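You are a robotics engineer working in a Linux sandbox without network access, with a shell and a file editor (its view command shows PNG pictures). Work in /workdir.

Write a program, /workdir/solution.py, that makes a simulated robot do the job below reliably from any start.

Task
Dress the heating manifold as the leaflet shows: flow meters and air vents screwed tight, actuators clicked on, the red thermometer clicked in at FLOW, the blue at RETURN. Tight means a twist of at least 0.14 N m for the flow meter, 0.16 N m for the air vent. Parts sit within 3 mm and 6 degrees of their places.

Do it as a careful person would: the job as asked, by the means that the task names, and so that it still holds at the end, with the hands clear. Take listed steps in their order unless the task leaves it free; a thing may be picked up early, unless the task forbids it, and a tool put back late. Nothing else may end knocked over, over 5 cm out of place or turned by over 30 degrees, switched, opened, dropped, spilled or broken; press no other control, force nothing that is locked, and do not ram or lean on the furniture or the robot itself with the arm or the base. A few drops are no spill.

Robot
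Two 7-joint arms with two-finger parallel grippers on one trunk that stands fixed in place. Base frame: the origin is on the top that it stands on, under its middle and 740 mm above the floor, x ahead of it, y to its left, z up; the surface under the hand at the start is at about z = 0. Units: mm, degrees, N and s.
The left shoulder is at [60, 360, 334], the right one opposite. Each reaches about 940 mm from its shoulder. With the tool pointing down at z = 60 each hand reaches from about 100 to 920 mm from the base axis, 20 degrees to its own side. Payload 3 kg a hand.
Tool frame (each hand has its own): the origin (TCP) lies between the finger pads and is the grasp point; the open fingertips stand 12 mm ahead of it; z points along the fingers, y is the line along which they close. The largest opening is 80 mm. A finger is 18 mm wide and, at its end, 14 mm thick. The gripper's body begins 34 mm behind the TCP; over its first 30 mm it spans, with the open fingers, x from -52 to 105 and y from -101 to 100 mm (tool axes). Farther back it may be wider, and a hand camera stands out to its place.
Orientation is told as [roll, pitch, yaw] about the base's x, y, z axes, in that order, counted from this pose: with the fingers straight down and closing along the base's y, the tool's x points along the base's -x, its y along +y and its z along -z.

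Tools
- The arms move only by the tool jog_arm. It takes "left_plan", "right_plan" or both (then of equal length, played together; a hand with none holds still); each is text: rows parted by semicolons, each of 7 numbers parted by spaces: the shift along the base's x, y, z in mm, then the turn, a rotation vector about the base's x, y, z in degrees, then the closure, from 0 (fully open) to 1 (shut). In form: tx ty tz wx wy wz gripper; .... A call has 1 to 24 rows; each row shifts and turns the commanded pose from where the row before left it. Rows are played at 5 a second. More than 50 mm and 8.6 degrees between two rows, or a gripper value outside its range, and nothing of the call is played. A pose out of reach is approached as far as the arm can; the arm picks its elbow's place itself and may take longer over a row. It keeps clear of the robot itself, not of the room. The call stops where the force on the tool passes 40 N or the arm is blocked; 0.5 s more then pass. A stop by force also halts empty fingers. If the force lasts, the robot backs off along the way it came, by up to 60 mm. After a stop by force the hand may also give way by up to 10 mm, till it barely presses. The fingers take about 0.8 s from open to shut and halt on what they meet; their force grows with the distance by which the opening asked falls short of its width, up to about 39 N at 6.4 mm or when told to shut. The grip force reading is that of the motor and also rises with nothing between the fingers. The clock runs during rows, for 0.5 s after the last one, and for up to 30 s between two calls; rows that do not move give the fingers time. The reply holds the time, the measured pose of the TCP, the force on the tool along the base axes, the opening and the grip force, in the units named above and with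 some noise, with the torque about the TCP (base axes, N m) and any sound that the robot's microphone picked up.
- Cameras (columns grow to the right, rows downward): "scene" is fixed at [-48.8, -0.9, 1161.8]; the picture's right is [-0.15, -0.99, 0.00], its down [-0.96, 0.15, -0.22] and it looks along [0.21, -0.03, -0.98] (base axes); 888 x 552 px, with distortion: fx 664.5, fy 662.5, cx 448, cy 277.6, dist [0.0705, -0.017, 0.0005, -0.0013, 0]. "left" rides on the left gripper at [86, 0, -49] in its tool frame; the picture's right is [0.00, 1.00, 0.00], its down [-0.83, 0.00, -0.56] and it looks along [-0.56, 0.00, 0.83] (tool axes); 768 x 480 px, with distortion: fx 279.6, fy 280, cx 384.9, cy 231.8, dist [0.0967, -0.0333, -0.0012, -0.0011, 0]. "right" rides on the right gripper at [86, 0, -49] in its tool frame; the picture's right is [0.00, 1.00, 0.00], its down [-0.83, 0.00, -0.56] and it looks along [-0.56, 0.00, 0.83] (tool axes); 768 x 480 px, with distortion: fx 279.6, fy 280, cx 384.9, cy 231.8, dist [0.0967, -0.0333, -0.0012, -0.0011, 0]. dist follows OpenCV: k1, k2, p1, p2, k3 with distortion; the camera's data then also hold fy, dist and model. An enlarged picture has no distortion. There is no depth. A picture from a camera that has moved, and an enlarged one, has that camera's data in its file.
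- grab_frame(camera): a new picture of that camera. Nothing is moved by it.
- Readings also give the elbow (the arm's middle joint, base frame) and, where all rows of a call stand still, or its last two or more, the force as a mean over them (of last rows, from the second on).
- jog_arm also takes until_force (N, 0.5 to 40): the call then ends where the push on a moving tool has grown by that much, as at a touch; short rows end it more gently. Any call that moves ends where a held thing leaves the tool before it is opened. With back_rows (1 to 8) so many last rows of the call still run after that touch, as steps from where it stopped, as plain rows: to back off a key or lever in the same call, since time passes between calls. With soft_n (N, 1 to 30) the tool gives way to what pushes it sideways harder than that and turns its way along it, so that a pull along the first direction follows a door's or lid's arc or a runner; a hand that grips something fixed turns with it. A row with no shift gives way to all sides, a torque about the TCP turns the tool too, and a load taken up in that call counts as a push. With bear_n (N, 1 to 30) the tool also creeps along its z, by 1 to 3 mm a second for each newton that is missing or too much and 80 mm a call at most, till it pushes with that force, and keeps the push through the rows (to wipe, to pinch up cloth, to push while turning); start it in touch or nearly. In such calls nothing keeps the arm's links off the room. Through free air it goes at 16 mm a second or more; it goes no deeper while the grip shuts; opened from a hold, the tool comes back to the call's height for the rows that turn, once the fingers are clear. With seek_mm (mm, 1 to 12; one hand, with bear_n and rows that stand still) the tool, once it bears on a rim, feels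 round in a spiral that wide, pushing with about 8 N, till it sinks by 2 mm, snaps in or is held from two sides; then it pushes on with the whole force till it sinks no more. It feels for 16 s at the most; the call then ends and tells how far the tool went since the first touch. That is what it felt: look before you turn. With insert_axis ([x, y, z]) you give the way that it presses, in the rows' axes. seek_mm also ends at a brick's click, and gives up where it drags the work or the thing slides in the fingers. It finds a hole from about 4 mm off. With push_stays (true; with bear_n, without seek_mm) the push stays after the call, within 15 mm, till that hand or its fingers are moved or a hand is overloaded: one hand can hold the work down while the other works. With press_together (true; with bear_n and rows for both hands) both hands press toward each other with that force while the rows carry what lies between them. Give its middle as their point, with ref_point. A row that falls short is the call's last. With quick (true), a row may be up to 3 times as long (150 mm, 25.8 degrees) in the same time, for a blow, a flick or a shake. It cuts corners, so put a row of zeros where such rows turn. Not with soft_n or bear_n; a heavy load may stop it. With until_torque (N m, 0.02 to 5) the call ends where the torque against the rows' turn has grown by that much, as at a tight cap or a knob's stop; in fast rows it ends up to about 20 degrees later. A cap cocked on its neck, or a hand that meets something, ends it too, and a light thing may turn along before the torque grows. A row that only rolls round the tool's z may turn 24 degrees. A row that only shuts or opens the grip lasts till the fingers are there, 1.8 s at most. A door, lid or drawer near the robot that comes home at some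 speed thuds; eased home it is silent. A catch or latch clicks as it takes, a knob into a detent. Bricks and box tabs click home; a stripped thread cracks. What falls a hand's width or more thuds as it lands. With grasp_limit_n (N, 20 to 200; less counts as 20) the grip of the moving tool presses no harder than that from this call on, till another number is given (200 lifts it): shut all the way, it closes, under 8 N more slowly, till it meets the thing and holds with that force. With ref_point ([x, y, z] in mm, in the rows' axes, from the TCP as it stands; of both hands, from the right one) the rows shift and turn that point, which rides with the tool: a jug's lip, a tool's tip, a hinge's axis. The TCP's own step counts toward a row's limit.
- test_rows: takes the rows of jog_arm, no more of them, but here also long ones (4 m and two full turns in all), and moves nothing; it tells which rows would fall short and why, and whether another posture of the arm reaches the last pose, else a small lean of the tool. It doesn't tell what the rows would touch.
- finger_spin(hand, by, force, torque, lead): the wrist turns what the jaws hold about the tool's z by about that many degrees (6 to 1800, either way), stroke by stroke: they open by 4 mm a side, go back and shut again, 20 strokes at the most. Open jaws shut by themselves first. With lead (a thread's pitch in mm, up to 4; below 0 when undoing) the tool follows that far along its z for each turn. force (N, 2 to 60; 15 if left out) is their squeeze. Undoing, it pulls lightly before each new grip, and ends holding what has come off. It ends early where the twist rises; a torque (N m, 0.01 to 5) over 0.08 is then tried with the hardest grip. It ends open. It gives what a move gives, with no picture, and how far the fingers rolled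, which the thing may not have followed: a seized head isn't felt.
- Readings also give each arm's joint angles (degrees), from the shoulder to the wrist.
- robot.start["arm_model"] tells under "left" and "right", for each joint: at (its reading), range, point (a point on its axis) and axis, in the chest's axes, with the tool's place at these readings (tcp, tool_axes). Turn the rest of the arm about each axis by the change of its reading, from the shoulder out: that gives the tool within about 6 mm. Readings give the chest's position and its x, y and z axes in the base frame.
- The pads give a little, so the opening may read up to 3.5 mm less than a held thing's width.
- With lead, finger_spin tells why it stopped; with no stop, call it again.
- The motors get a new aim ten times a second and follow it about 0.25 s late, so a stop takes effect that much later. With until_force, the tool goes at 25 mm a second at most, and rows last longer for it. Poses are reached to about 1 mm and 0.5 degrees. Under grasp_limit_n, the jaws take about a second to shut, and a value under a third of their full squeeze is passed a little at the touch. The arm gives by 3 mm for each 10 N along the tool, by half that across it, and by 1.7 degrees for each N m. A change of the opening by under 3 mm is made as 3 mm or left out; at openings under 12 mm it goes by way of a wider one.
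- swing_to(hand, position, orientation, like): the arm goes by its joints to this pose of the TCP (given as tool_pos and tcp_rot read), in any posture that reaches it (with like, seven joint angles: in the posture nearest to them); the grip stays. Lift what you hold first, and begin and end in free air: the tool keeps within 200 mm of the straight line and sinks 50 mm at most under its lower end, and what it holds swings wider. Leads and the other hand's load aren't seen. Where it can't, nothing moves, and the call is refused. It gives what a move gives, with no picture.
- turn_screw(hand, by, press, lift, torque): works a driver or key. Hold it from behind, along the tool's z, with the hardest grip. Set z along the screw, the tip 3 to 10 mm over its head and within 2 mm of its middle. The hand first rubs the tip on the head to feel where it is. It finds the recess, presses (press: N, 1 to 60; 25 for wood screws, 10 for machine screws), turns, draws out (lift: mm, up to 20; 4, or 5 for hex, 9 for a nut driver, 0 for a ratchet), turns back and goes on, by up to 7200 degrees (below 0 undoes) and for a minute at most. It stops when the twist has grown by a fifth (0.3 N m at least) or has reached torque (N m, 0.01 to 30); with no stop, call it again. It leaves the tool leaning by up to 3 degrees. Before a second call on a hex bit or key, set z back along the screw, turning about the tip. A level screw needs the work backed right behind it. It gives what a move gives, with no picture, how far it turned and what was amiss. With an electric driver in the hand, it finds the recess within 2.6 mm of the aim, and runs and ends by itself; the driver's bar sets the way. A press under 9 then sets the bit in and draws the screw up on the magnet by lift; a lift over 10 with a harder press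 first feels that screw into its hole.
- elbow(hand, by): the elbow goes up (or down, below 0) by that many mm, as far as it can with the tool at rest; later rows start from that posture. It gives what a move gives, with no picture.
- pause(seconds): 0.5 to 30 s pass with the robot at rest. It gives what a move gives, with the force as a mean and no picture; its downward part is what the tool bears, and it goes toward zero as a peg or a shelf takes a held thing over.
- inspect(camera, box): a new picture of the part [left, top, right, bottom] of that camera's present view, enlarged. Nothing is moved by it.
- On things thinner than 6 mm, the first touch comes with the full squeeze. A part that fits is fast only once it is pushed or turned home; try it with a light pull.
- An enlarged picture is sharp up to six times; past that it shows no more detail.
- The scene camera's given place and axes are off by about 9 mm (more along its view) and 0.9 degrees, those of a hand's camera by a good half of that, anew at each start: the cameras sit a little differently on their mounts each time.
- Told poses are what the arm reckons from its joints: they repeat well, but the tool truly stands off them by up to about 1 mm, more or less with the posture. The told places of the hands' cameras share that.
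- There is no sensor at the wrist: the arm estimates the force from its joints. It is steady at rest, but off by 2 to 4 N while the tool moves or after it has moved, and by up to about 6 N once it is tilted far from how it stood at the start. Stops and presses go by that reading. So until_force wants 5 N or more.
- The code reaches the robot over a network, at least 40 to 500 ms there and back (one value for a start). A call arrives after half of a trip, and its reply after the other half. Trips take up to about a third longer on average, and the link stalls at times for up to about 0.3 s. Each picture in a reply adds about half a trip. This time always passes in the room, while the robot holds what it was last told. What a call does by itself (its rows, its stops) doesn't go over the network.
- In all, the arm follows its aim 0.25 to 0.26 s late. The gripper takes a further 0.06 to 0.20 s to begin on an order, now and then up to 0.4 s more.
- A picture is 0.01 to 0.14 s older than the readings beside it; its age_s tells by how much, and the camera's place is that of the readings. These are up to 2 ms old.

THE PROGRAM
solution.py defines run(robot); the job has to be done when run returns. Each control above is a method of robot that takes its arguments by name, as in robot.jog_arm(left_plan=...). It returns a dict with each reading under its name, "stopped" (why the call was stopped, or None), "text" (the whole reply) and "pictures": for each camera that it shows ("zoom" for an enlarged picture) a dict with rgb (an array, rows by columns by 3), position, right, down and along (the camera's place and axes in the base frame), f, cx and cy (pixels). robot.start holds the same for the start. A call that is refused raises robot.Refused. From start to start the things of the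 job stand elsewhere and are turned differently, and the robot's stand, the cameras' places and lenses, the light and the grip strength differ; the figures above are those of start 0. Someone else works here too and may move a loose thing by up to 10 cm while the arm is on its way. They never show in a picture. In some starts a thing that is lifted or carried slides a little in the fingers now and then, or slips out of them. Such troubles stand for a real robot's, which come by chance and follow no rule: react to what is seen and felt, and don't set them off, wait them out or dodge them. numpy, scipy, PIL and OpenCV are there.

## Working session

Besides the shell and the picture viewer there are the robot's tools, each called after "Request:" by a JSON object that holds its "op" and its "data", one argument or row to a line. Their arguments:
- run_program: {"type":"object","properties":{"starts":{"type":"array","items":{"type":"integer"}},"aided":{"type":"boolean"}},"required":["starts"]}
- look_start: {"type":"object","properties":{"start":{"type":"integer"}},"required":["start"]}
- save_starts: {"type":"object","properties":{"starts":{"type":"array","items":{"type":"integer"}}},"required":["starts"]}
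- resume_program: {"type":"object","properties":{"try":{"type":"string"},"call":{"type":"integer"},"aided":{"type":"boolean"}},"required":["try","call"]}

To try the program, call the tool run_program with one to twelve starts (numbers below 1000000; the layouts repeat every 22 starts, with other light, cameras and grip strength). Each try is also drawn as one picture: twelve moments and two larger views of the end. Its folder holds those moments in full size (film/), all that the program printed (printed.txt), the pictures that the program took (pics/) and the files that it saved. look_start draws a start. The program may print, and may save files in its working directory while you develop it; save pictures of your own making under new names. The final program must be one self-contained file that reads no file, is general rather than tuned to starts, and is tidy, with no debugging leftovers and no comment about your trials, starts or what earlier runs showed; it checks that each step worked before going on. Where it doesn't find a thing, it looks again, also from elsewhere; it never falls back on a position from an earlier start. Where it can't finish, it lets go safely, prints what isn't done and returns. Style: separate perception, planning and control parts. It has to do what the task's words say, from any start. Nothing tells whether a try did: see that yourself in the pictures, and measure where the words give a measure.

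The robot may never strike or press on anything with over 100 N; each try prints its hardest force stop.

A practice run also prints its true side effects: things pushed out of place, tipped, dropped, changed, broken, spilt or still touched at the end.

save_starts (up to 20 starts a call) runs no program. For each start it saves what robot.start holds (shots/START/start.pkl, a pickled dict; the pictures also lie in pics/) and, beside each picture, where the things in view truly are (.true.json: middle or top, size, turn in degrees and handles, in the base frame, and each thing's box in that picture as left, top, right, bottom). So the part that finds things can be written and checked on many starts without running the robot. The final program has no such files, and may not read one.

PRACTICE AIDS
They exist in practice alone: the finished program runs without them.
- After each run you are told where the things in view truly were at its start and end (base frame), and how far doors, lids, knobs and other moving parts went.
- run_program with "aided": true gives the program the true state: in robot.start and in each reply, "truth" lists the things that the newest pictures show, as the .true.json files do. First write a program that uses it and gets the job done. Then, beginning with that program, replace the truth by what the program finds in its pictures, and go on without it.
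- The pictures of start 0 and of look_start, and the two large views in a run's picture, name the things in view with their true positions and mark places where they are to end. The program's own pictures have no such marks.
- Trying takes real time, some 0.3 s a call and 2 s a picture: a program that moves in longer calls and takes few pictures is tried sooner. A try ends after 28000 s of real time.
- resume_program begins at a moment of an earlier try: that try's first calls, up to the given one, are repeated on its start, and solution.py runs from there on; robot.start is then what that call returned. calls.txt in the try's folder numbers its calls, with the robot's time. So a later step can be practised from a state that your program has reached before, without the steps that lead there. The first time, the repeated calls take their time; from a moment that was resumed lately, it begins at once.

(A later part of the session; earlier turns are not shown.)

```bash
cd /workdir && ls && wc -l src/*.py && cat src/45_world.py
```

```text
__pycache__
dev
pics
runs
shots
solution.py
src
start0
v
   178 src/00_head.py
   230 src/10_shapes.py
   265 src/20_view.py
   196 src/30_find.py
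    84 src/40_chain.py
   229 src/45_world.py
   537 src/50_plan.py
   200 src/60_arm.py
   166 src/70_crew.py
   309 src/75_handling.py
    84 src/80_job.py
  2478 total
@dataclass(eq=False)
class Part:
    """A part lies loose, is perched on its seat without being home, or is seated. A jammed one would not screw down."""

    kind: Kind
    pose: Pose
    seated: bool = False
    perched: bool = False
    jammed: bool = False

    @property
    def solids(self):
        return [solid.moved(self.pose) for solid in self.kind.solids]

    @property
    def middle(self):
        return self.kind.middle(self.pose)


HAND_POINTS = np.vstack([solid.surface(11) for solid in HAND])


@cache
def finger_points(opening):
    return np.vstack([solid.surface(7) for solid in fingers(opening)])


def hand_points(opening):
    return np.vstack([HAND_POINTS, finger_points(opening)])


def load_points(kind, pose):
    return pose(np.vstack([solid.surface(7) for solid in kind.solids]))


class Obstacles:
    """A set of solids, and how far points keep from them."""

    FAR = 60.0

    def __init__(self, solids):
        self.solids = solids
        self.p, self.R = (np.array([getattr(solid.pose, name) for solid in solids]) for name in "pR")
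        self.half = np.array([solid.half for solid in solids])

    def gap(self, points, radii=0.0, far=FAR):
        """The least distance between the solids and balls round the points, up to far."""
        low, high = points.min(0), points.max(0)
        middle = np.einsum("ij,ijk->ik", (low + high) / 2 - self.p, self.R)
        outside = np.abs(middle) - self.half - (high - low) / 2 @ np.abs(self.R)
        bounds, least = np.linalg.norm(np.maximum(outside, 0), axis=1) - np.max(radii), far
        for i in np.argsort(bounds):
            if bounds[i] >= least or least < 0:
                break
            least = min(least, np.min(self.solids[i].distance(points) - radii))
        return least


class World:
    """Everything that is known to be on the table, and where the arms are."""

    def __init__(self, chains):
        self.chains, self.joints = chains, {}
        self.manifold, self.leaflet, self.parts = None, None, []
        self.surveyed = False
        self.barred = {side: [] for side in HANDS}

    def furniture(self):
        if self.manifold is None:
            return list(STAND)
        leaflet = [solid.moved(self.leaflet) for solid in (Leaflet.SHEET, Leaflet.PROPS)] if self.leaflet else []
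        return STAND + self.manifold.solids + leaflet

    def unknown(self):
        """Room that has to stay free until it has been looked at."""
        if self.surveyed:
            return []
        low = Solid.box((-200, 900), (-900, 900), (-50, 90))
        if self.manifold is None:
            return [low, Solid.box((590, 900), (-900, 900), (0, 280)), Solid.box((-200, 900), (-900, -520), (0, 2000))]
        return [low, Leaflet.ANYWHERE.moved(self.manifold.pose * Leaflet.USUAL)]

    def parked(self, side):
        """A folded posture high above the arm's own base, with the hand's flat side toward the wall."""
        return np.array([-5.0 if side == "left" else 5.0, -45.0, 0.0, 100.0, 0.0, 55.0, -90.0])

    def arm_solids(self, side, margin, parked=False):
        """Rods round an arm's shoulder, its upper arm, its forearm and its hand."""
        tool, points, axes = self.chains[side].skeleton(self.parked(side) if parked else self.joints[side])
        shoulder, elbow, wrist = points[[0, 3, 4]]
        rods = ((shoulder - 80 * axes[1], shoulder + 80 * axes[1], 50), (shoulder, elbow, 70), (elbow, wrist, 62),
                (tool.at(-38), tool.at(-220), 97))
        return [Solid.rod(a - (32 + margin) * unit(b - a), b + (32 + margin) * unit(b - a), radius + margin)
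                for a, b, radius in rods]

    def things(self, but=()):
        """The solids of all that stands on the table."""
        fittings = self.manifold.fittings if self.manifold else []
        return (self.furniture() + [Solid.rod(pose.p, pose.at(shape.height), shape.radius) for shape, pose in fittings]
                + [solid for part in self.parts if part not in but for solid in part.solids])

    def obstacles(self, side, solids, parked=False):
        """What an arm and what its hand have to keep clear of, besides some solids."""
        return (Obstacles(solids + self.arm_solids(other(side), -10, parked) + [BEHIND]),
                Obstacles(solids + self.arm_solids(other(side), 18, parked) + KEEP_OUT))

    def headroom(self, kind, pose):
        """How far a part can be lifted before it comes near the back of the leaflet."""
        behind, aside, _ = self.leaflet.local(load_points(kind, pose)).T
        under = (behind > 8) & (np.abs(aside) < Leaflet.width / 2 + 3)
        return np.min(behind[under] / -self.leaflet.R[2, 0] - 20, initial=np.inf)

    def loose(self, kind):
        return [part for part in self.parts if part.kind is kind and not part.seated]

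    def missing(self):
        """The kinds of which not all parts have been found."""
        return [kind for kind in KINDS if sum(part.kind is kind for part in self.parts) < kind.count]


def other(side):
    return HANDS[1 - HANDS.index(side)]


def arm_gap(chain, q, obstacles):
    """How far the elbow, the forearm and the wrist keep from the table, the robot's trunk and the obstacles."""
    tool, points, axes = chain.skeleton(q)
    joint, axes, radii = ARM[:, 0], np.vstack([axes, tool.R[:, 1]]), ARM[:, 3]
    balls = points[joint] + ARM[:, 1:2] * axes[joint] + ARM[:, 2:3] * axes[joint + 1]
    forearm = points[3] + np.outer([0, 1 / 6, 1 / 3], points[4] - points[3])
    return min(obstacles.gap(balls, radii), *balls[:, 2] - radii, *TRUNK.distance(forearm) - [78, 78, 70])


class Router:
    """Finds ways for one arm through free air, as postures that are joined by straight lines in joint space."""

    GAP = 15.0

    def __init__(self, world, side, body, shunned=()):
        self.chain, self.body, self.shunned = world.chains[side], body, shunned
        self.for_arm, self.for_hand = world.obstacles(side, world.things() + world.unknown())

    def gap(self, q):
        if any(np.linalg.norm(q - posture) < 14 for posture in self.shunned):
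            return -np.inf
        points = self.chain.forward(q)(self.body)
        return min(self.for_hand.gap(points), points[:, 2].min(), arm_gap(self.chain, q, self.for_arm))

    def _leg(self, a, b):
        """Postures along a straight leg, closer together where it passes near something; None if it is blocked."""
        count = int(np.abs(b - a).max() / 4) + 2
        line = np.linspace(a, b, count)
        ends = [min(self.GAP, self.gap(q)) - 2 for q in (a, b)]
        stops, last, least = [], a, np.inf
        for i, q in enumerate(line[1:], 1):
            gap = self.gap(q)
            if gap < min(self.GAP, ends[0] + 2 * i, ends[1] + 2 * (count - 1 - i)):
                return None
            least = min(least, gap)
            if i == count - 1 or np.abs(q - last)[:6].max() > (60 if least >= Obstacles.FAR else 25):
                stops.append(q)
                last, least = q, np.inf
        return stops

    def _raised(self, q, height):
        """A posture like q with the tool at a height, and drawn in toward the arm's easy reach."""
        tool, shoulder = self.chain.forward(q), self.chain.shoulder
        out = (tool.p - shoulder) * [1, 1, 0]
        reach = np.linalg.norm(out)
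        pull = unit(out) * (np.clip(reach, 400, 480) - reach) * ramp(height, 200, 320)
        return self.chain.solve(tool.shifted(pull + max(0.0, height - tool.p[2]) * UP), q)

    def _simple_ways(self, start, goal):
        ways = [[]]
        for height in (200, 280, 380):
            first, last = self._raised(start, height), self._raised(goal, height)
            ways += [[first], [last], [first, last]]
        ways += [[*way[:1], self.chain.neutral, *way[1:]] for way in ways[::3]]
        return (way for way in ways if all(q is not None and self.gap(q) >= self.GAP for q in way))

    def _explored_ways(self, start, goal):
        """Grows a tree of free legs from either end until the two meet."""
        random, trees = np.random.default_rng(0), ([[start]], [[goal]])
        for i in range(600):
            own, far = trees[i % 2], trees[1 - i % 2]
            aim = random.choice([start, goal, self.chain.neutral]) + random.normal(0, [35, 25, 20, 25, 50, 35, 50])
            path = min(own, key=lambda path: np.linalg.norm(path[-1] - aim))
            q = np.clip(path[-1] + 40 * unit(aim - path[-1]), self.chain.low, self.chain.high)
            if self.gap(q) > self.GAP and self._leg(path[-1], q):
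                own.append([*path, q])
                meeting = min(far, key=lambda path: np.linalg.norm(path[-1] - q))
                if self._leg(q, meeting[-1]):
                    way = [*path[1:], q, *meeting[:0:-1]]
                    yield way[::-1] if i % 2 else way

    def route(self, start, goal):
        for way in itertools.chain(self._simple_ways(start, goal), self._explored_ways(start, goal)):
            stops = []
            for a, b in itertools.pairwise([start, *way, goal]):
                leg = self._leg(a, b)
                if leg is None:
                    break
                stops += leg
            else:
                return stops
        return None


def camera_over(target, distance, heading, lean):
    """The tool's pose with which its camera looks at a point, leaning from straight down toward a heading."""
    R = turn(heading * UP) @ turn((angle_between(HAND_CAMERA.axis, UP) - lean) * EY) @ TOOL_DOWN
    return Pose(target - R @ HAND_CAMERA.at(distance), R)


def vantages(world, side, target, distance, heading, lean, body):
    """Postures from which a hand camera sees a point, the nearest to the wanted view first."""
    router, found = Router(world, side, body), []
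    for swing, tip, back in grid([0, 30, -30, 60, -60, 90, -90], [0, 12, 25], [1, 1.25]):
        tool = camera_over(target, distance * back, heading + swing, lean + tip)
        found.append((abs(swing) / 60 + tip / 20 + (back - 1) * 3, tool))
    for _, tool in sorted(found, key=lambda entry: entry[0]):
        q = router.chain.solve(tool)
        if q is None or router.chain.awkwardness(q) > 1 or router.gap(q) < 35:
            continue
        if min(solid.first_hit(tool(HAND_CAMERA.p), (target - tool(HAND_CAMERA.p))[None])[0]
               for solid in world.furniture()) > 0.9:
            yield q
```

```bash
cd /workdir && cat src/00_head.py src/10_shapes.py
```

```text
"""Dresses a floor heating manifold with two arms, in the order of its leaflet.

Sections: geometry, what the things look like, perception, planning, control, the job.
Lengths are in mm and angles in degrees, in the robot's base frame unless a name says otherwise.
"""
import copy
import itertools
import re
from contextlib import suppress
from dataclasses import dataclass, replace
from functools import cache, cached_property

import cv2
import numpy as np
from scipy.optimize import least_squares
from scipy.spatial.transform import Rotation

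# ======================================================================================
# Geometry
# ======================================================================================

EX, EY, UP = np.eye(3)
HANDS = ("left", "right")
TOOL_DOWN = np.diag([-1.0, 1.0, -1.0])


def unit(v):
    v = np.asarray(v, float)
    return v / np.maximum(np.linalg.norm(v, axis=-1, keepdims=True), 1e-12)


def turn(vector):
    """Rotation matrix of a rotation vector."""
    return cv2.Rodrigues(np.radians(np.asarray(vector, float)))[0]


def turns(axis, angles):
    """Rotation matrices about one axis, one for each angle."""
    cross, angles = np.cross(np.eye(3), axis), np.radians(angles)[:, None, None]
    return np.eye(3) + np.sin(angles) * cross + (1 - np.cos(angles)) * (cross @ cross)


def angle_about(axis, a, b):
    """The angle by which a has to turn about an axis to face the way of b."""
    return np.degrees(np.arctan2(np.cross(a, b) @ axis, np.sum(a * b, -1) - (a @ axis) * (b @ axis)))


def turn_vector(matrix):
    return np.degrees(Rotation.from_matrix(matrix).as_rotvec())


def angle_between(a, b):
    return float(np.degrees(np.arccos(np.clip(unit(a) @ unit(b), -1, 1))))


def turn_onto(a, b):
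    """The shortest rotation that takes direction a to direction b."""
    return turn(unit(np.cross(a, b)) * angle_between(a, b))


def direction(heading, tilt=90.0):
    """Unit vector that leans by tilt from the vertical toward heading."""
    h, t = np.radians([heading, tilt])
    return np.array([np.sin(t) * np.cos(h), np.sin(t) * np.sin(h), np.cos(t)])


def heading_of(v):
    return float(np.degrees(np.arctan2(v[1], v[0])))


def ramp(x, low, high):
    """0 at low, 1 at high and linear between them."""
    return np.clip((x - low) / (high - low), 0, 1)


def grid(*axes):
    """All combinations of the given values, one to a row."""
    return np.stack(np.meshgrid(*axes, indexing="ij"), -1).reshape(-1, len(axes)).astype(float)


def span(half, step):
    return np.linspace(-half, half, 2 * int(np.ceil(half / step)) + 1)


class Pose:
    """A rigid placement. The z axis of a part runs from its foot to its top."""

    def __init__(self, p, R=np.eye(3)):
        self.p, self.R = np.array(p, float), np.array(R, float)

    @classmethod
    def along(cls, p, axis):
        side = unit(np.cross(EY if abs(axis[1]) < 0.9 else EX, axis))
        return cls(p, np.column_stack([side, np.cross(axis, side), axis]))

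    @property
    def axis(self):
        return self.R[:, 2]

    def at(self, height):
        return self.p + height * self.axis

    def __call__(self, points):
        return np.asarray(points, float) @ self.R.T + self.p

    def local(self, points):
        return (np.asarray(points, float) - self.p) @ self.R

    def __mul__(self, other):
        return Pose(self(other.p), self.R @ other.R)

    def inverse(self):
        return Pose(-self.p @ self.R, self.R.T)

    def shifted(self, by):
        return Pose(self.p + by, self.R)

    def turned(self, R, about):
        return Pose(about + R @ (self.p - about), R @ self.R)

    def offset_to(self, other):
        """The shift and the rotation vector that lead to another pose."""
        return np.r_[other.p - self.p, turn_vector(other.R @ self.R.T)]

    def is_near(self, other, distance, angle):
        return np.linalg.norm(other.p - self.p) < distance and np.linalg.norm(self.offset_to(other)[3:]) < angle


class Solid:
    """A box, or a cylinder round its z axis, given by its middle and its half sizes."""

    def __init__(self, pose, half, cylinder=False):
        self.pose, self.half, self.cylinder = pose, np.array(half, float), cylinder

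    @classmethod
    def box(cls, x, y, z):
        low, high = np.transpose([x, y, z])
        return cls(Pose((low + high) / 2), (high - low) / 2)

    @classmethod
    def rod(cls, a, b, radius):
        a, b = np.array(a, float), np.array(b, float)
        return cls(Pose.along((a + b) / 2, unit(b - a)), [radius, radius, np.linalg.norm(b - a) / 2], True)

    def moved(self, pose):
        return Solid(pose * self.pose, self.half, self.cylinder)

    def distance(self, points):
        """How far each point lies outside; negative inside."""
        x, y, z = np.abs(self.pose.local(points)).T
        if self.cylinder:
            over = np.array([np.hypot(x, y) - self.half[0], z - self.half[2]])
        else:
            over = np.array([x, y, z]) - self.half[:, None]
        return np.sqrt(np.sum(np.maximum(over, 0) ** 2, 0)) + np.minimum(over.max(0), 0)

    def surface(self, spacing):
        points = grid(*(span(half, spacing) for half in self.half))
        scale = np.abs(points) / self.half
        if self.cylinder:
            points[:, :2] = unit(points[:, :2]) * self.half[0] * scale[:, :2].max(1, keepdims=True)
        return self.pose(points[scale.max(1) > 0.999])

    def first_hit(self, origin, rays):
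        """How far along each ray the solid begins; infinite where the ray misses it."""
        start, rays = self.pose.local(origin), rays @ self.pose.R + 1e-9
        ends = (np.array([-self.half, self.half])[:, None] - start) / rays
        enter, leave = ends.min(0), ends.max(0)
        if self.cylinder:
            flat = np.sum(rays[:, :2] ** 2, 1)
            middle = -(rays[:, :2] @ start[:2]) / flat
            chord = middle ** 2 + (self.half[0] ** 2 - start[:2] @ start[:2]) / flat
            chord = np.sign(chord) * np.sqrt(np.abs(chord))
            enter[:, :2], leave[:, :2] = (middle - chord)[:, None], (middle + chord)[:, None]
        enter, leave = enter.max(1), leave.min(1)
        return np.where((enter < leave) & (leave > 0), enter, np.inf)


# ======================================================================================
# What the things look like
# ======================================================================================

BRASS, RED, BLUE, PALE, PLAIN = range(5)


class Lathe:
    """A solid of revolution. Its outline lists (radius, height, colour of the face that follows),
    from the underside outward, up the wall and inward across the top."""

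    CELL = 0.2

    def __init__(self, outline):
        self.rh = np.array([corner[:2] for corner in outline], float)
        self.colours = np.array([corner[2] for corner in outline])
        self.radius, self.height = self.rh.max(0)
        self.core = np.zeros((int(self.height / self.CELL) + 8, int(self.radius / self.CELL) + 8), np.uint8)
        cv2.fillPoly(self.core, [np.int32(np.round(self.rh / self.CELL + [0, 3]))], 1)
        self.core = cv2.erode(self.core, np.ones((3, 3), np.uint8))
        self.step = np.roll(self.rh, -1, 0) - self.rh
        self.length = np.linalg.norm(self.step, axis=1)
        self.normal = unit(self.step[:, ::-1] * [1, -1])

    def middle(self, pose):
        return pose.at(self.height / 2)

    def _in_sight(self, points, eye):
        """Which points the solid itself does not hide; all in its own frame."""
        reach = np.arange(0.8, np.hypot(self.height, 2 * self.radius), 1.3)
        probe = points[:, None] + unit(eye - points)[:, None] * reach[:, None]
        col = np.clip(np.hypot(probe[..., 0], probe[..., 1]) / self.CELL + 0.5, 0, self.core.shape[1] - 1)
        row = np.clip(probe[..., 2] / self.CELL + 3.5, 0, self.core.shape[0] - 1)
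        return ~self.core[row.astype(int), col.astype(int)].any(1)

    @staticmethod
    def _points(r, h, phi):
        return np.stack(np.broadcast_arrays(r * np.cos(phi), r * np.sin(phi), h), -1).reshape(-1, 3)

    def edges(self, pose, eye, spacing):
        """Points and tangents of the rims and the silhouette that are seen from eye."""
        eye = pose.local(eye)
        toward, away = np.arctan2(eye[1], eye[0]), max(np.hypot(*eye[:2]), 1e-6)
        points, tangents = [], []
        for (r, h), (dr, dh), (nr, nh), length in zip(self.rh, self.step, self.normal, self.length):
            if r > 0:
                count = max(8, int(2 * np.pi * r / spacing))
                phi = toward + 2 * np.pi * np.arange(count) / count
                points.append(self._points(r, h, phi))
                tangents.append(self._points(1.0, 0.0, phi + np.pi / 2))
            grazing = (nr * r - nh * (eye[2] - h)) / (nr * away) if nr > 0.1 else 2
            if abs(grazing) < 1 and r + dr > 0:
                count = max(1, int(length / spacing))
                t = (np.arange(count) + 0.5) / count
                for phi in toward + np.arccos(grazing) * np.array([1, -1]):
                    points.append(self._points(r + t * dr, h + t * dh, phi))
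                    tangents.append(self._points(np.full(count, dr / length), dh / length, phi))
        points, tangents = np.vstack(points), np.vstack(tangents)
        seen = self._in_sight(points, eye)
        return pose(points[seen]), tangents[seen] @ pose.R.T

    def skin(self, pose, eye, spacing):
        """Points on the coloured faces that are seen from eye, their colours and their apparent areas."""
        eye = pose.local(eye)
        points, colours, areas = [], [], []
        for (r, h), (dr, dh), (nr, nh), length, colour in zip(self.rh, self.step, self.normal, self.length,
                                                              self.colours):
            if colour == PLAIN or r + dr / 2 <= 0:
                continue
            rows, count = max(1, int(length / spacing)), max(8, int(2 * np.pi * (r + dr / 2) / spacing))
            t, phi = grid((np.arange(rows) + 0.5) / rows, 2 * np.pi * np.arange(count) / count).T
            face = self._points(r + t * dr, h + t * dh, phi)
            facing = np.sum(self._points(nr, nh, phi) * unit(eye - face), 1)
            front = facing > 0.25
            points.append(face[front])
            colours.append(np.full(front.sum(), colour))
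            areas.append((facing * length / rows * 2 * np.pi * (r + t * dr) / count)[front])
        points = np.vstack(points)
        seen = self._in_sight(points, eye)
        return pose(points[seen]), np.concatenate(colours)[seen], np.concatenate(areas)[seen]


class Kind(Lathe):
    """One sort of part. Besides standing on its foot it may rest with its axis at the given tilts, the likeliest first.
    It is searched for by its marks: a colour, the height at which there is most of it and its radius there."""

    def __init__(self, name, count, outline, hull, marks, tilts):
        super().__init__(outline)
        self.name, self.count, self.marks, self.tilts = name, count, marks, tilts
        self.grey = marks[0][0] == PALE
        self.solids = [Solid.rod(low * UP, high * UP, radius) for radius, low, high in hull]

    def resting(self, place, heading=0.0, tilt=0.0):
        """The pose with the middle of the part over a place, and its lowest point at the level of that place."""
        axis = direction(heading, tilt)
        foot = np.array(place, float) - axis * self.height / 2
        foot[2] = place[2] + np.max(self.rh @ [np.hypot(*axis[:2]), -axis[2]])
        return Pose.along(foot, axis)

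    def settled(self, tilt):
        """The tilt at which the part comes to rest when it is let go at a tilt."""
        return min((0.0, *self.tilts), key=lambda rest: abs(rest - tilt))


def thermometer(name, colour):
    return Kind(name, 1, [(0, 0, PLAIN), (4, 0, PALE), (4, 18, colour), (20, 18, colour), (20, 30.5, colour),
                          (18.5, 32, colour), (16.5, 32, PALE), (0, 32, PLAIN)],
                hull=[(4, 0, 18), (20, 18, 32)], marks=[(colour, 28, 20)], tilts=(48.4, 90.0, 180.0))


METER = Kind("flow meter", 4, [(0, 12, PLAIN), (8.5, 12, PLAIN), (8.5, 0, BRASS), (12, 0, BRASS), (12, 20, BRASS),
                               (10, 22, BRASS), (8, 22, PALE), (8, 34.7, PLAIN), (8, 38, PALE), (8, 54, PALE),
                               (6, 56, PALE), (0, 56, PLAIN)],
             hull=[(12, 0, 22), (8, 22, 56)], marks=[(BRASS, 11, 12)], tilts=(96.7,))
VENT = Kind("air vent", 2, [(0, 12, PLAIN), (9, 12, PLAIN), (9, 0, BRASS), (13.5, 0, BRASS), (13.5, 14, BRASS),
                            (16, 16.3, BRASS), (16, 42, BRASS), (13, 46, BRASS), (5, 46, PLAIN), (5, 54, PLAIN),
                            (0, 54, PLAIN)],
            hull=[(16, 0, 46), (5, 46, 54)], marks=[(BRASS, 24, 16)], tilts=(90.0,))
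COLLAR = Kind("locking collar", 4, [(12.6, 0, PLAIN), (17, 0, RED), (17, 16, RED), (13.8, 16, RED), (12.6, 14.8, RED)],
              hull=[(17, 0, 16)], marks=[(RED, 12, 17)], tilts=(90.0,))
RING = Kind("adapter ring", 4, [(12.4, 0, PLAIN), (16.5, 0, PALE), (16.5, 11, PALE), (13.4, 11, PALE),
                                (12.4, 10, PALE)],
            hull=[(16.5, 0, 11)], marks=[(PALE, 8, 16.5)], tilts=(90.0,))
ACTUATOR = Kind("actuator", 4, [(0, 19, PLAIN), (17, 19, PLAIN), (17, 1.5, PLAIN), (18.5, 0, PALE), (20.5, 0, PALE),
                                (20.5, 46, PALE), (18, 50, PALE), (10.3, 50, BLUE), (10.3, 53, BLUE), (0, 53, PLAIN)],
                hull=[(20.5, 0, 50), (10, 50, 53)], marks=[(PALE, 25, 20.5), (BLUE, 52, 6)], tilts=(90.0, 180.0))
DIALS = RED_DIAL, BLUE_DIAL = thermometer("red thermometer", RED), thermometer("blue thermometer", BLUE)
SCREWED, CLICKED = (METER, VENT), (ACTUATOR, *DIALS)
KINDS = (METER, VENT, COLLAR, RED_DIAL, BLUE_DIAL, RING, ACTUATOR)


def stud(radius, height, chamfer):
    return Lathe([(0, 0, PLAIN), (radius, 0, BRASS), (radius, height - chamfer, BRASS),
                  (radius - chamfer, height, BRASS), (0, height, PLAIN)])


class Manifold:
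    """The manifold and what stands with it, in a frame on the table under the first RETURN valve."""

    BAR, FLOW, RETURN = 66.5, 90.0, 0.0
    BOARD, RACK = Solid.box((-41, 131), (-255, 110), (-50, 10)), Solid.box((164, 194), (-42, 62), (-50, 24))
    CIRCUITS, VENT_END, WELL_END = (0.0, -50.0, -100.0, -150.0), -215.0, 69.0
    METER_STUD, VENT_STUD, VALVE = stud(7.75, 10.4, 1), stud(8.5, 10.4, 1), stud(12, 12.5, 1.5)
    WELL = Lathe([(4.4, 0, PLAIN), (9, 0, BRASS), (9, 19.6, BRASS), (5.85, 19.6, PLAIN), (4.4, 18.2, PLAIN)])
    MIDDLE = np.array([45.0, -70.0, BAR])

    def __init__(self, pose):
        self.pose = pose

    def on_bar(self, bar, y, height=0.0):
        return self.pose * Pose([bar, y, self.BAR + height])

    @property
    def fittings(self):
        """The turned brass fittings on the bars, each with its pose."""
        rows = [(self.METER_STUD, self.FLOW, y) for y in self.CIRCUITS]
        rows += [(self.VALVE, self.RETURN, y) for y in self.CIRCUITS]
        for bar in (self.FLOW, self.RETURN):
            rows += [(self.VENT_STUD, bar, self.VENT_END), (self.WELL, bar, self.WELL_END)]
        return [(shape, self.on_bar(bar, y)) for shape, bar, y in rows]

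    @cached_property
    def bars(self):
        """The bars and their ball valves, with the room under them."""
        return [solid.moved(self.pose) for bar in (self.FLOW, self.RETURN)
                for solid in (Solid.box((bar - 16, bar + 16), (-238, 101), (10, self.BAR)),
                              Solid.box((bar - 19, bar + 19), (40, 101), (10, self.BAR - 2)))]

    @cached_property
    def solids(self):
        """Bars, brackets, board, the thermometers' rack, the two walls of the corner and the next workplace."""
        brackets = [Solid.box((-24, 114), (y - 8, y + 8), (10, 34)) for y in (32, -182)]
        bounds = [Solid.box((451, 900), (-900, 1500), (-50, 2000)), Solid.box((-900, 900), (-1200, -671), (-50, 2000)),
                  Solid.box((-400, 460), (790, 1500), (-50, 300))]
        return self.bars + [solid.moved(self.pose) for solid in (*brackets, self.BOARD, self.RACK, *bounds)]

    def ground(self, point):
        """The place under a point where a part would rest: on the board, in a hole of the rack or on the table."""
        local = self.pose.local([[*point[:2], 0]])
        level = 10.0 if self.BOARD.distance(local)[0] < 0 else 6.0 if self.RACK.distance(local)[0] < 0 else 0.0
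        return np.array([*point[:2], level])

    def on_table(self, points):
        """Which points lie over the table between the robot's stand and the walls."""
        x, y, _ = np.moveaxis(self.pose.local(points), -1, 0)
        return (points[..., 0] > -20) & (x < 456) & (y > -676) & (y < 780)


class Leaflet:
    """The sloping sheet and its props, in a frame at the middle of its foot with z up the slope."""

    width, height = 420.0, 308.0
    USUAL = Pose([234, -44, 0], turn(30 * EY))
    SHEET = Solid.box((-2, 6), (-width / 2 - 5, width / 2 + 5), (-10, height + 4))
    PROPS = Solid.box((0, 150), (-width / 2 + 75, width / 2 - 75), (-90, height))
    ANYWHERE = Solid.box((-20, 150), (-365, 365), (-90, height + 15))
    FOOT, RULES = grid([0], span(width / 2 - 10, 15), [0]), grid([0], [-201, 0, 201], np.arange(15, 90, 8))


# The gripper in its tool frame, and the robot's own stand in the base frame.
HAND_CAMERA = Pose([86, 0, -49], np.column_stack([EY, unit([-0.827, 0, -0.562]), unit([-0.562, 0, 0.827])]))
HAND = [Solid.box((-21, 21), (-101, 101), (-108, -34)), Solid.box((-52, -21), (-23, 23), (-82, -45)),
        Solid.box((-12, 12), (-7, 17), (-29, -4)).moved(HAND_CAMERA), Solid.rod([21, 0, -96], [88, 0, -68], 9),
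        Solid.rod([0, 0, -108], [0, 0, -210], 50)]
STAND = [Solid.rod([0, 0, -50], [0, 0, 60], 48), Solid.box((-60, 65), (-24, 24), (60, 130)),
         Solid.rod([0, 0, 130], [0, 0, 1300], 30),
         *(solid.moved(Pose([60, y, 0])) for y in (360, -360)
           for solid in (Solid.box((-155, 28), (-95, 95), (-50, 20)), Solid.box((-155, 0), (-75, 75), (0, 130)),
                         Solid.rod(-50 * UP, 70 * UP, 74), Solid.rod(70 * UP, 400 * UP, 64)))]
# Balls that cover an arm from the elbow to the hand: a joint, the way from its point along its own axis and along
# the next one (after the last, the tool's y), and a radius. The forearm ends in a blade that stands out to one side.
ARM = np.array([(2, -60, 0, 60), (3, -57, 0, 58), (3, 0, 0, 58), (3, 57, 0, 58), (4, -324, 0, 58), (4, -275, 0, 60),
                (4, -220, 0, 58), (4, -145, 12, 52), (4, -70, 8, 54), (4, 0, 0, 55), (4, -180, 48, 45), (4, -125, 70, 46),
                (4, -65, 82, 46), (4, 0, 80, 53), (4, 0, 40, 56), (6, -141, 0, 52), (6, -107, 0, 50),
                (6, -25, 55, 32), (6, -25, -55, 32)])
# The room into which the robot does not let an elbow go, that behind its stand to which no way leads a wrist,
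# and that round the arms' bases which it bars to a hand.
TRUNK = Solid.rod(200 * UP, 1300 * UP, 76)
BEHIND = Solid.box((-900, -40), (-130, 130), (0, 430))
KEEP_OUT = [Solid.rod([60, y, -50], [60, y, top], radius) for y in (360, -360) for top, radius in ((175, 101), (440, 95))]


def fingers(opening):
    half = opening / 2
    return [Solid.box((-x, x), sorted((side * half, side * (half + thick))), z)
            for side in (1, -1)
            for x, thick, z in ((9, 15, (-6, 12)), (10, 18, (-14, -6)), (10, 22, (-23, -14)), (11, 27, (-34, -23)))]
```

```bash
cd /workdir && cat src/40_chain.py src/60_arm.py src/70_crew.py
```

```text
# ======================================================================================
# Planning
# ======================================================================================


class Chain:
    """Kinematics of one arm. The first three axes meet in the shoulder, the fifth and sixth in the wrist."""

    MARGIN = 4.0
    EASE = np.array([20, 20, 20, 8, 20, 15, 20])

    def __init__(self, model, chest):
        self.zero = np.array(model["at"], float)
        self.low, self.high = np.array(model["range"], float).T + [[self.MARGIN], [-self.MARGIN]]
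        self.points = chest(model["point"])
        self.axes = unit(np.array(model["axis"]) @ chest.R.T)
        self.tool = chest * Pose(model["tcp"], Rotation.from_matrix(np.transpose(model["tool_axes"])).as_matrix())
        self.shoulder = self.points[0]
        self.neutral = np.array([10.0, -25.0, 0.0, 135.0, 0.0, 80.0, 0.0])

    def skeleton(self, q):
        """The tool's pose, and each joint's point and axis. The arms are mirror images, and so are these axes."""
        R, shift, points, axes = np.eye(3), np.zeros(3), np.empty((7, 3)), np.empty((7, 3))
        for i, change in enumerate(q - self.zero):
            points[i], axes[i] = R @ self.points[i] + shift, R @ self.axes[i]
            R = R @ turn(self.axes[i] * change)
            shift = points[i] - R @ self.points[i]
        return Pose(shift, R) * self.tool, points, axes * np.sign(self.axes[0] @ UP)

    def forward(self, q):
        return self.skeleton(q)[0]

    def _pair(self, i, a, b, branch):
        """Turns of joints i and i + 1 that together take a to b."""
        u, v = self.axes[i], self.axes[i + 1]
        rest = np.sum(a * a, -1) - (b @ u) ** 2 - (a @ v) ** 2
        between = np.outer(b @ u, u) + np.outer(a @ v, v) + np.outer(branch * np.sqrt(rest), np.cross(u, v))
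        return angle_about(u, between, b), angle_about(v, a, between)

    def _postures(self, target, rolls):
        """All postures that reach a pose of the tool with the last joint at one of the given angles."""
        shoulder, elbow, wrist, flange = self.points[[0, 3, 4, 6]]
        roll, hand_branch, arm_branch = grid(rolls, [1, -1], [1, -1]).T
        change = np.zeros((7, len(roll)))
        change[6] = roll - self.zero[6]
        motion = target * self.tool.inverse()
        R = motion.R @ turns(self.axes[6], -change[6])
        upper, lower, reach = shoulder - elbow, wrist - elbow, shoulder - motion(flange) - R @ (wrist - flange)
        with np.errstate(invalid="ignore"):
            cosine = (upper @ upper + lower @ lower - np.sum(reach * reach, 1)) / 2
            opening = np.degrees(np.arccos(cosine / np.linalg.norm(upper) / np.linalg.norm(lower)))
            change[3] = angle_about(self.axes[3], lower, upper) - opening
            unbend = turns(self.axes[3], -change[3])
            change[4:6] = self._pair(4, np.einsum("nij,ni->nj", R, reach), unbend @ upper - lower, hand_branch)
            R = R @ turns(self.axes[5], -change[5]) @ turns(self.axes[4], -change[4]) @ unbend
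            change[0:2] = self._pair(0, np.tile(self.axes[2], (len(R), 1)), R @ self.axes[2], arm_branch)
            twist = turns(self.axes[1], -change[1]) @ turns(self.axes[0], -change[0]) @ R
            change[2] = angle_about(self.axes[2], self.axes[1], twist @ self.axes[1])
            middle = (self.low + self.high) / 2
            q = (self.zero + change.T - middle + 180) % 360 - 180 + middle
            return q[np.all((q >= self.low) & (q <= self.high), 1)]

    def awkwardness(self, q):
        """Grows with the elbow's swing to the side and its nearness to the trunk, with the wrist's twist
        and with the nearness of a joint's limit."""
        first, second, third = map(turns, self.axes[:3], np.atleast_2d(q - self.zero).T)
        elbow = self.shoulder + first @ second @ third @ (self.points[3] - self.shoulder)
        crowded = ramp(TRUNK.distance(elbow), 110, 50).reshape(q.shape[:-1])
        tight = ramp(np.minimum(q - self.low, self.high - q), self.EASE, 0)
        swing = np.abs(q[..., 2]) * ramp(np.abs(q[..., 1]), -1, 10)
        return swing / 60 + 2 * crowded + np.abs(q[..., 4]) / 200 + np.sum(tight ** 2, -1)

    def solve(self, target, near=None):
        """The easiest posture for a pose of the tool, or the one nearest to a given posture; None if out of reach."""
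        rolls = np.arange(self.low[6], self.high[6], 3) if near is None else near[6] + span(45, 3)
        for _ in range(2):
            found = self._postures(target, rolls)
            if not len(found):
                return None
            q = found[np.argmin(self.awkwardness(found) if near is None else np.sum((found - near) ** 2, 1))]
            rolls = q[6] + span(3, 0.125)
        return q


# ======================================================================================
# Control
# ======================================================================================

STILL = np.zeros(6)


class Trouble(Exception):
    """A step did not go as planned. Within the angle, the tool is not to come to that place in the same way again."""

    angle = 0


class OutOfReach(Trouble):
    """An arm cannot get to where it was sent."""

    angle = 12


class Unseen(Trouble):
    """A close look does not show a part."""

    angle = 40


@dataclass
class Load:
    """What a gripper holds: the part, its pose in the tool's frame and its width between the fingers."""

    part: Part
    held: Pose
    width: float


class Link:
    """Passes calls to the robot, and keeps its newest readings and what it has heard."""

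    def __init__(self, robot):
        self.robot = robot
        self.readings, self.heard = dict(robot.start), ""

    def __call__(self, name, **arguments):
        try:
            reply = getattr(self.robot, name)(**arguments)
        except self.robot.Refused as refusal:
            raise Trouble(f"{name} was refused: {refusal}") from None
        if "time" in reply:
            self.readings = reply
            self.heard += "".join(line for line in reply["text"].splitlines() if line.startswith("heard"))
        return reply


class Arm:
    """One arm with its gripper and its camera. Its aim is the pose that it was last told to hold."""

    def __init__(self, link, side):
        self.link, self.side, self.camera = link, side, Camera()
        start = link.robot.start
        chest = Pose(start["chest position"], np.transpose(start["chest axes"]))
        self.chain = Chain(start["arm_model"][side], chest)
        self.aim, self.opening = self.pose, self.width
        self.load, self.manifold = None, None

    def _read(self, name):
        return np.array(self.link.readings[f"{self.side}_{name}"], float)

    @property
    def pose(self):
        R = Rotation.from_euler("xyz", self._read("tcp_rot"), degrees=True).as_matrix()
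        return Pose(self._read("tool_pos"), R @ TOOL_DOWN)

    @property
    def joints(self):
        return self._read("joint angles")

    @property
    def width(self):
        return float(self._read("grip_width"))

    @property
    def twist(self):
        """The torque with which the tool turns a screw in."""
        return float(-self._read("torque") @ self.aim.axis)

    def _plan(self, rows):
        closure = np.clip(1 - self.opening / 80, 0, 1)
        return {f"{self.side}_plan": ";".join(" ".join(f"{value:.3f}" for value in (*row, closure)) for row in rows)}

    def jog(self, rows, **options):
        reply = self.link("jog_arm", **self._plan(rows), **options)
        for row in rows:
            self.aim = Pose(self.aim.p + row[:3], turn(row[3:]) @ self.aim.R)
        if reply["stopped"] or "bear_n" in options or not self.pose.is_near(self.aim, 4, 3):
            self.aim = self.pose
        self._check_load()
        return reply

    def line(self, target, step=30.0, **options):
        """Moves straight toward a pose."""
        offset = self.aim.offset_to(target)
        count = int(max(np.linalg.norm(offset[:3]) / step, np.linalg.norm(offset[3:]) / 8)) + 1
        return self.jog([offset / count] * min(count, 23) + [STILL], **options)

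    def settle(self, target):
        """Moves straight through free air to a pose, as exactly as the arm can."""
        self.line(target)
        if not self.pose.is_near(target, 1.3, 1):
            self.aim = self.pose
            self.line(target)
        if not self.pose.is_near(target, 2, 1.5):
            raise OutOfReach(f"the {self.side} arm does not get to its place")

    def roll(self, angle):
        """Turns the tool about its own axis, the way that tightens a screw if the angle is positive."""
        count = int(abs(angle) / 15) + 1
        self.jog([np.r_[0, 0, 0, self.aim.axis * angle / count]] * count + [STILL])

    def wrench(self, angle):
        """Rolls the way that tightens a screw, and creeps to a halt so that the twist stays on."""
        self.jog([np.r_[0, 0, 0, self.aim.axis * step] for step in [(angle - 6) / 3] * 3 + [1.0] * 6])

    def make_room_to_roll(self, wanted, angles=(0.0,)):
        """Rolls by one of some angles, or as nearly as leaves the wrist room; returns how far it can then roll either way."""
        room = []
        for way, to_limit in ((-1, self.chain.high[6] - self.joints[6]), (1, self.joints[6] - self.chain.low[6])):
            text = self.link("test_rows", **self._plan([np.r_[0, 0, 0, self.aim.axis * way * 8]] * 24))["text"]
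            short = re.search(r"fall short: row (\d+)", text)
            room.append(min(to_limit, 8 * (int(short[1]) - 1.5) if short else 192))
        half = min(wanted, sum(room) / 2)
        allowed = np.clip(angles, half - room[0], room[1] - half)
        self.roll(allowed[np.argmin(np.abs(allowed - angles) + np.abs(allowed) / 20)])
        return half

    def push(self, force, rows=8, **options):
        """Bears straight down with a force."""
        self.jog([STILL] * rows, bear_n=force, insert_axis=[0, 0, -1], **options)

    def spin(self, angle, **options):
        """Turns a screw by strokes, as far as the wrist has room; tells whether something put a stop to it."""
        reply = self.link("finger_spin", hand=self.side, by=round(angle), **options)
        self.aim, self.opening = self.pose, self.width
        if "no room to roll" in reply["text"]:
            self.open(self.width + 10)
            raise OutOfReach(f"the {self.side} wrist has no room to roll")
        return "stopped: " in reply["text"]

    def swing(self, q, halvings=3):
        """Goes to a posture by the joints. A swing that is refused is made in halves, and a short one by rows."""
        target = self.chain.forward(q)
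        rpy = Rotation.from_matrix(target.R @ TOOL_DOWN.T).as_euler("xyz", degrees=True)
        try:
            reply = self.link("swing_to", hand=self.side, position=target.p.round(2).tolist(),
                              orientation=rpy.round(3).tolist(), like=np.round(q, 1).tolist())
            self.aim = target if self.pose.is_near(target, 4, 3) and not reply["stopped"] else self.pose
        except Trouble:
            if halvings and np.abs(q - self.joints).max() > 12:
                self.swing((self.joints + q) / 2, halvings - 1)
                self.swing(q, halvings - 1)
            elif self.pose.is_near(target, 150, 30):
                self.line(target)
        self._check_load()
        if not self.pose.is_near(target, 10, 5):
            raise OutOfReach(f"the {self.side} arm stopped on its way")

    def _check_load(self):
        if self.load and self.width < self.load.width / 2:
            name, self.load = self.load.part.kind.name, None
            raise Trouble(f"the {name} slipped out of the fingers")

    def grip(self, force=200):
        self.opening = 0.0
        self.jog([STILL] * 2, grasp_limit_n=force)

    def open(self, width):
        self.load, self.opening = None, width
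        self.jog([STILL] * 2)

    def set_down(self):
        """Lowers the load onto whatever is below it, and lets go."""
        high = self.aim
        self.line(high.shifted(-high.p[2] * UP), until_force=8)
        self.open(min(80.0, self.width + 12))
        self.line(high)

    def _view(self, picture, screens):
        return View(picture, self.camera, [solid.moved(self.pose) for solid in fingers(self.width)] + screens)

    def picture(self, screens):
        return self._view(self.link("grab_frame", camera=self.side)["pictures"][self.side], screens)

    def close_up(self, point, radius, screens):
        """An enlarged picture of a ball round a point."""
        lens = self._view(self.link.robot.start["pictures"][self.side], [])
        local = (self.pose * HAND_CAMERA * self.camera.error).local(point)
        half = np.minimum(lens.focal[0] * radius / max(local[2], 20) * np.array([1.6, 1]), lens.size / 2)
        middle = np.clip(lens.image(local), half, lens.size - half)
        box = np.round(np.r_[middle - half, middle + half]).astype(int).tolist()
        return self._view(self.link("inspect", camera=self.side, box=box)["pictures"]["zoom"], screens)


class Crew:
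    """The two arms in their world: moving through free air and looking about."""

    SURVEY = {"left": ((235, 330, 18), (-30, 330, 3), (-50, 120, 3), (170, 110, 3)),
              "right": ((235, -480, 18), (-20, -480, 3), (-50, -230, 3), (200, -240, 12))}

    def __init__(self, robot):
        self.link = Link(robot)
        self.arms = {side: Arm(self.link, side) for side in HANDS}
        self.world = World({side: arm.chain for side, arm in self.arms.items()})
        self.doubted, self.swings = [], itertools.cycle((45, -45, 0))

    def note_postures(self):
        self.world.joints = {side: arm.joints for side, arm in self.arms.items()}

    def body(self, arm):
        hand = hand_points(round(arm.width))
        return np.vstack([hand, load_points(arm.load.part.kind, arm.load.held)]) if arm.load else hand

    def travel(self, arm, goal):
        """Goes to a posture through free air. Where the way is blocked, it turns back and takes another."""
        shunned = []
        while len(shunned) < 3:
            self.note_postures()
            stops = Router(self.world, arm.side, self.body(arm), shunned).route(arm.joints, goal)
            if stops is None:
                break
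            try:
                for q in stops:
                    behind = arm.joints
                    arm.swing(q)
                return
            except OutOfReach:
                blocked = arm.joints
            if np.abs(blocked - behind).max() > 3:
                with suppress(OutOfReach):
                    arm.swing(behind)
            if np.abs(blocked - goal).max() < 12:
                break
            shunned.append(blocked + 15 * unit(q - blocked))
        raise OutOfReach(f"the {arm.side} arm finds no free way")

    def park(self, arm):
        goal = self.world.parked(arm.side)
        if np.abs(arm.joints - goal).max() > 8:
            self.travel(arm, goal)

    def screens(self, arm):
        """What may hide things from a hand camera, besides the parts."""
        self.note_postures()
        return self.world.furniture() + self.world.arm_solids(other(arm.side), 18)

    def face(self, arm, target, distance, heading, lean):
        """Brings a hand camera to look at a point; tells whether it got there."""
        self.note_postures()
        options = vantages(self.world, arm.side, target, distance, heading, lean, self.body(arm))
        for q in itertools.islice(options, 3):
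            try:
                self.travel(arm, q)
            except Trouble:
                continue
            arm.jog([STILL])
            return True
        return False

    def take_turn(self, arm):
        """Gives the table to one arm."""
        self.park(self.arms[other(arm.side)])

    def _sweep(self, arm, heading=0):
        """Wide pictures of this arm's half of the table."""
        self.take_turn(arm)
        return [arm.picture(self.screens(arm)) for x, y, lean in self.SURVEY[arm.side]
                if self.face(arm, self.world.manifold.pose([x, y, 0]), 330, heading, lean)]

    def _circle(self, arm, offset=0):
        """Wide and enlarged pictures of the manifold from three sides."""
        wide, close = [], []
        middle, way = self.world.manifold.pose(Manifold.MIDDLE), 1 if arm.side == "right" else -1
        for heading, radius in ((0, 125), (90, 160), (170, 125)):
            if self.face(arm, middle, 250, way * (heading + offset), 24):
                wide.append(arm.picture(self.screens(arm)))
                close.append(arm.close_up(middle, radius, self.screens(arm)))
        return wide, close

    def _spot_manifold(self):
        """Finds the manifold roughly: in the scene camera, with the arms out of the way if need be, else by hand."""
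        scene = View(self.link.robot.start["pictures"]["scene"], Camera())
        learn_table(scene.camera, [scene])
        if manifold := find_manifold([scene]):
            return manifold
        for arm in self.arms.values():
            self.park(arm)
        if manifold := find_manifold([View(self.link("grab_frame", camera="scene")["pictures"]["scene"], scene.camera)]):
            return manifold
        for arm in self.arms.values():
            self.take_turn(arm)
            if self.face(arm, np.array([350.0, 0, 0]), 450, 0, 20):
                view = arm.picture(self.screens(arm))
                learn_table(arm.camera, [view])
                if manifold := find_manifold([view]):
                    return manifold
        raise Trouble("the manifold is nowhere to be seen")

    def _calibrate(self, arm, wide, close, rough):
        """Calibrates a hand camera; while the result does not match the pictures, more are added from other sides."""
        arm.manifold = calibrate(arm.camera, wide + close, rough)
        for offset in (35, -35):
            if outline_match(close, arm.manifold) >= 0.7:
                break
            self.take_turn(arm)
            for views, more in zip((wide, close), self._circle(arm, offset)):
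                views += more
            arm.manifold = calibrate(arm.camera, wide + close, arm.manifold)

    def survey(self):
        """Finds the manifold, the leaflet and the parts, and calibrates both hand cameras on the manifold."""
        world, wide, close = self.world, {}, {}
        world.manifold = self._spot_manifold()
        for side, arm in self.arms.items():
            sweep, (circle, close[side]) = self._sweep(arm), self._circle(arm)
            wide[side] = sweep + circle
            learn_table(arm.camera, wide[side])
        rough = find_manifold(sum(wide.values(), [])) or world.manifold
        for side, arm in self.arms.items():
            self._calibrate(arm, wide[side], close[side], rough)
        left, right = (arm.manifold.pose for arm in self.arms.values())
        world.manifold = Manifold(flat_pose(*(left.p + right.p)[:2] / 2, heading_of(left.R[:, 0] + right.R[:, 0])))
        world.leaflet = find_leaflet(sum(wide.values(), []), world.manifold)
        world.surveyed = True
        self._recount([view.behind(world.furniture()) for side in HANDS for view in wide[side] + close[side]])

    def _recount(self, views, middle=None, reach=(385, 730)):
        """Forgets the loose parts that the pictures show to be gone, and notes those that were missing."""
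        world = self.world
        middle = world.manifold.pose([75, 52, 0]) if middle is None else middle
        world.parts = [part for part in world.parts if part.seated or not is_gone(views, part.kind, part.pose)]
        for _, kind, pose in find_parts(views, world.manifold, world.missing(), middle, reach, world.things()):
            doubts = sum(part.kind is kind and np.linalg.norm(part.middle - kind.middle(pose)) < 8
                         for part in self.doubted)
            if kind in world.missing() and doubts < 2:
                world.parts.append(Part(kind, pose))

    def doubt(self, part):
        """A close look did not show a part where it was thought to be."""
        self.world.parts.remove(part)
        self.doubted.append(Part(part.kind, part.pose))

    def search_near(self, first, point):
        """Looks from two sides at the table round a point; if need be from farther off, or with the other arm."""
        point = np.r_[point[:2], 0]
        for arm, distance in itertools.product((first, self.arms[other(first.side)]), (260, 400)):
            self.take_turn(arm)
            heading = heading_of(point - arm.chain.shoulder)
            if views := [arm.picture(self.screens(arm)) for swing in (-45, 45)
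                         if self.face(arm, point, distance, heading + swing, 12)]:
                self._recount(views, point, (170, 170))
                return

    def search_everywhere(self):
        """Looks over the whole table, from other sides each time."""
        swing = next(self.swings)
        self._recount([view for arm in self.arms.values()
                       for view in self._sweep(arm, swing) + self._circle(arm, swing)[0]])
```

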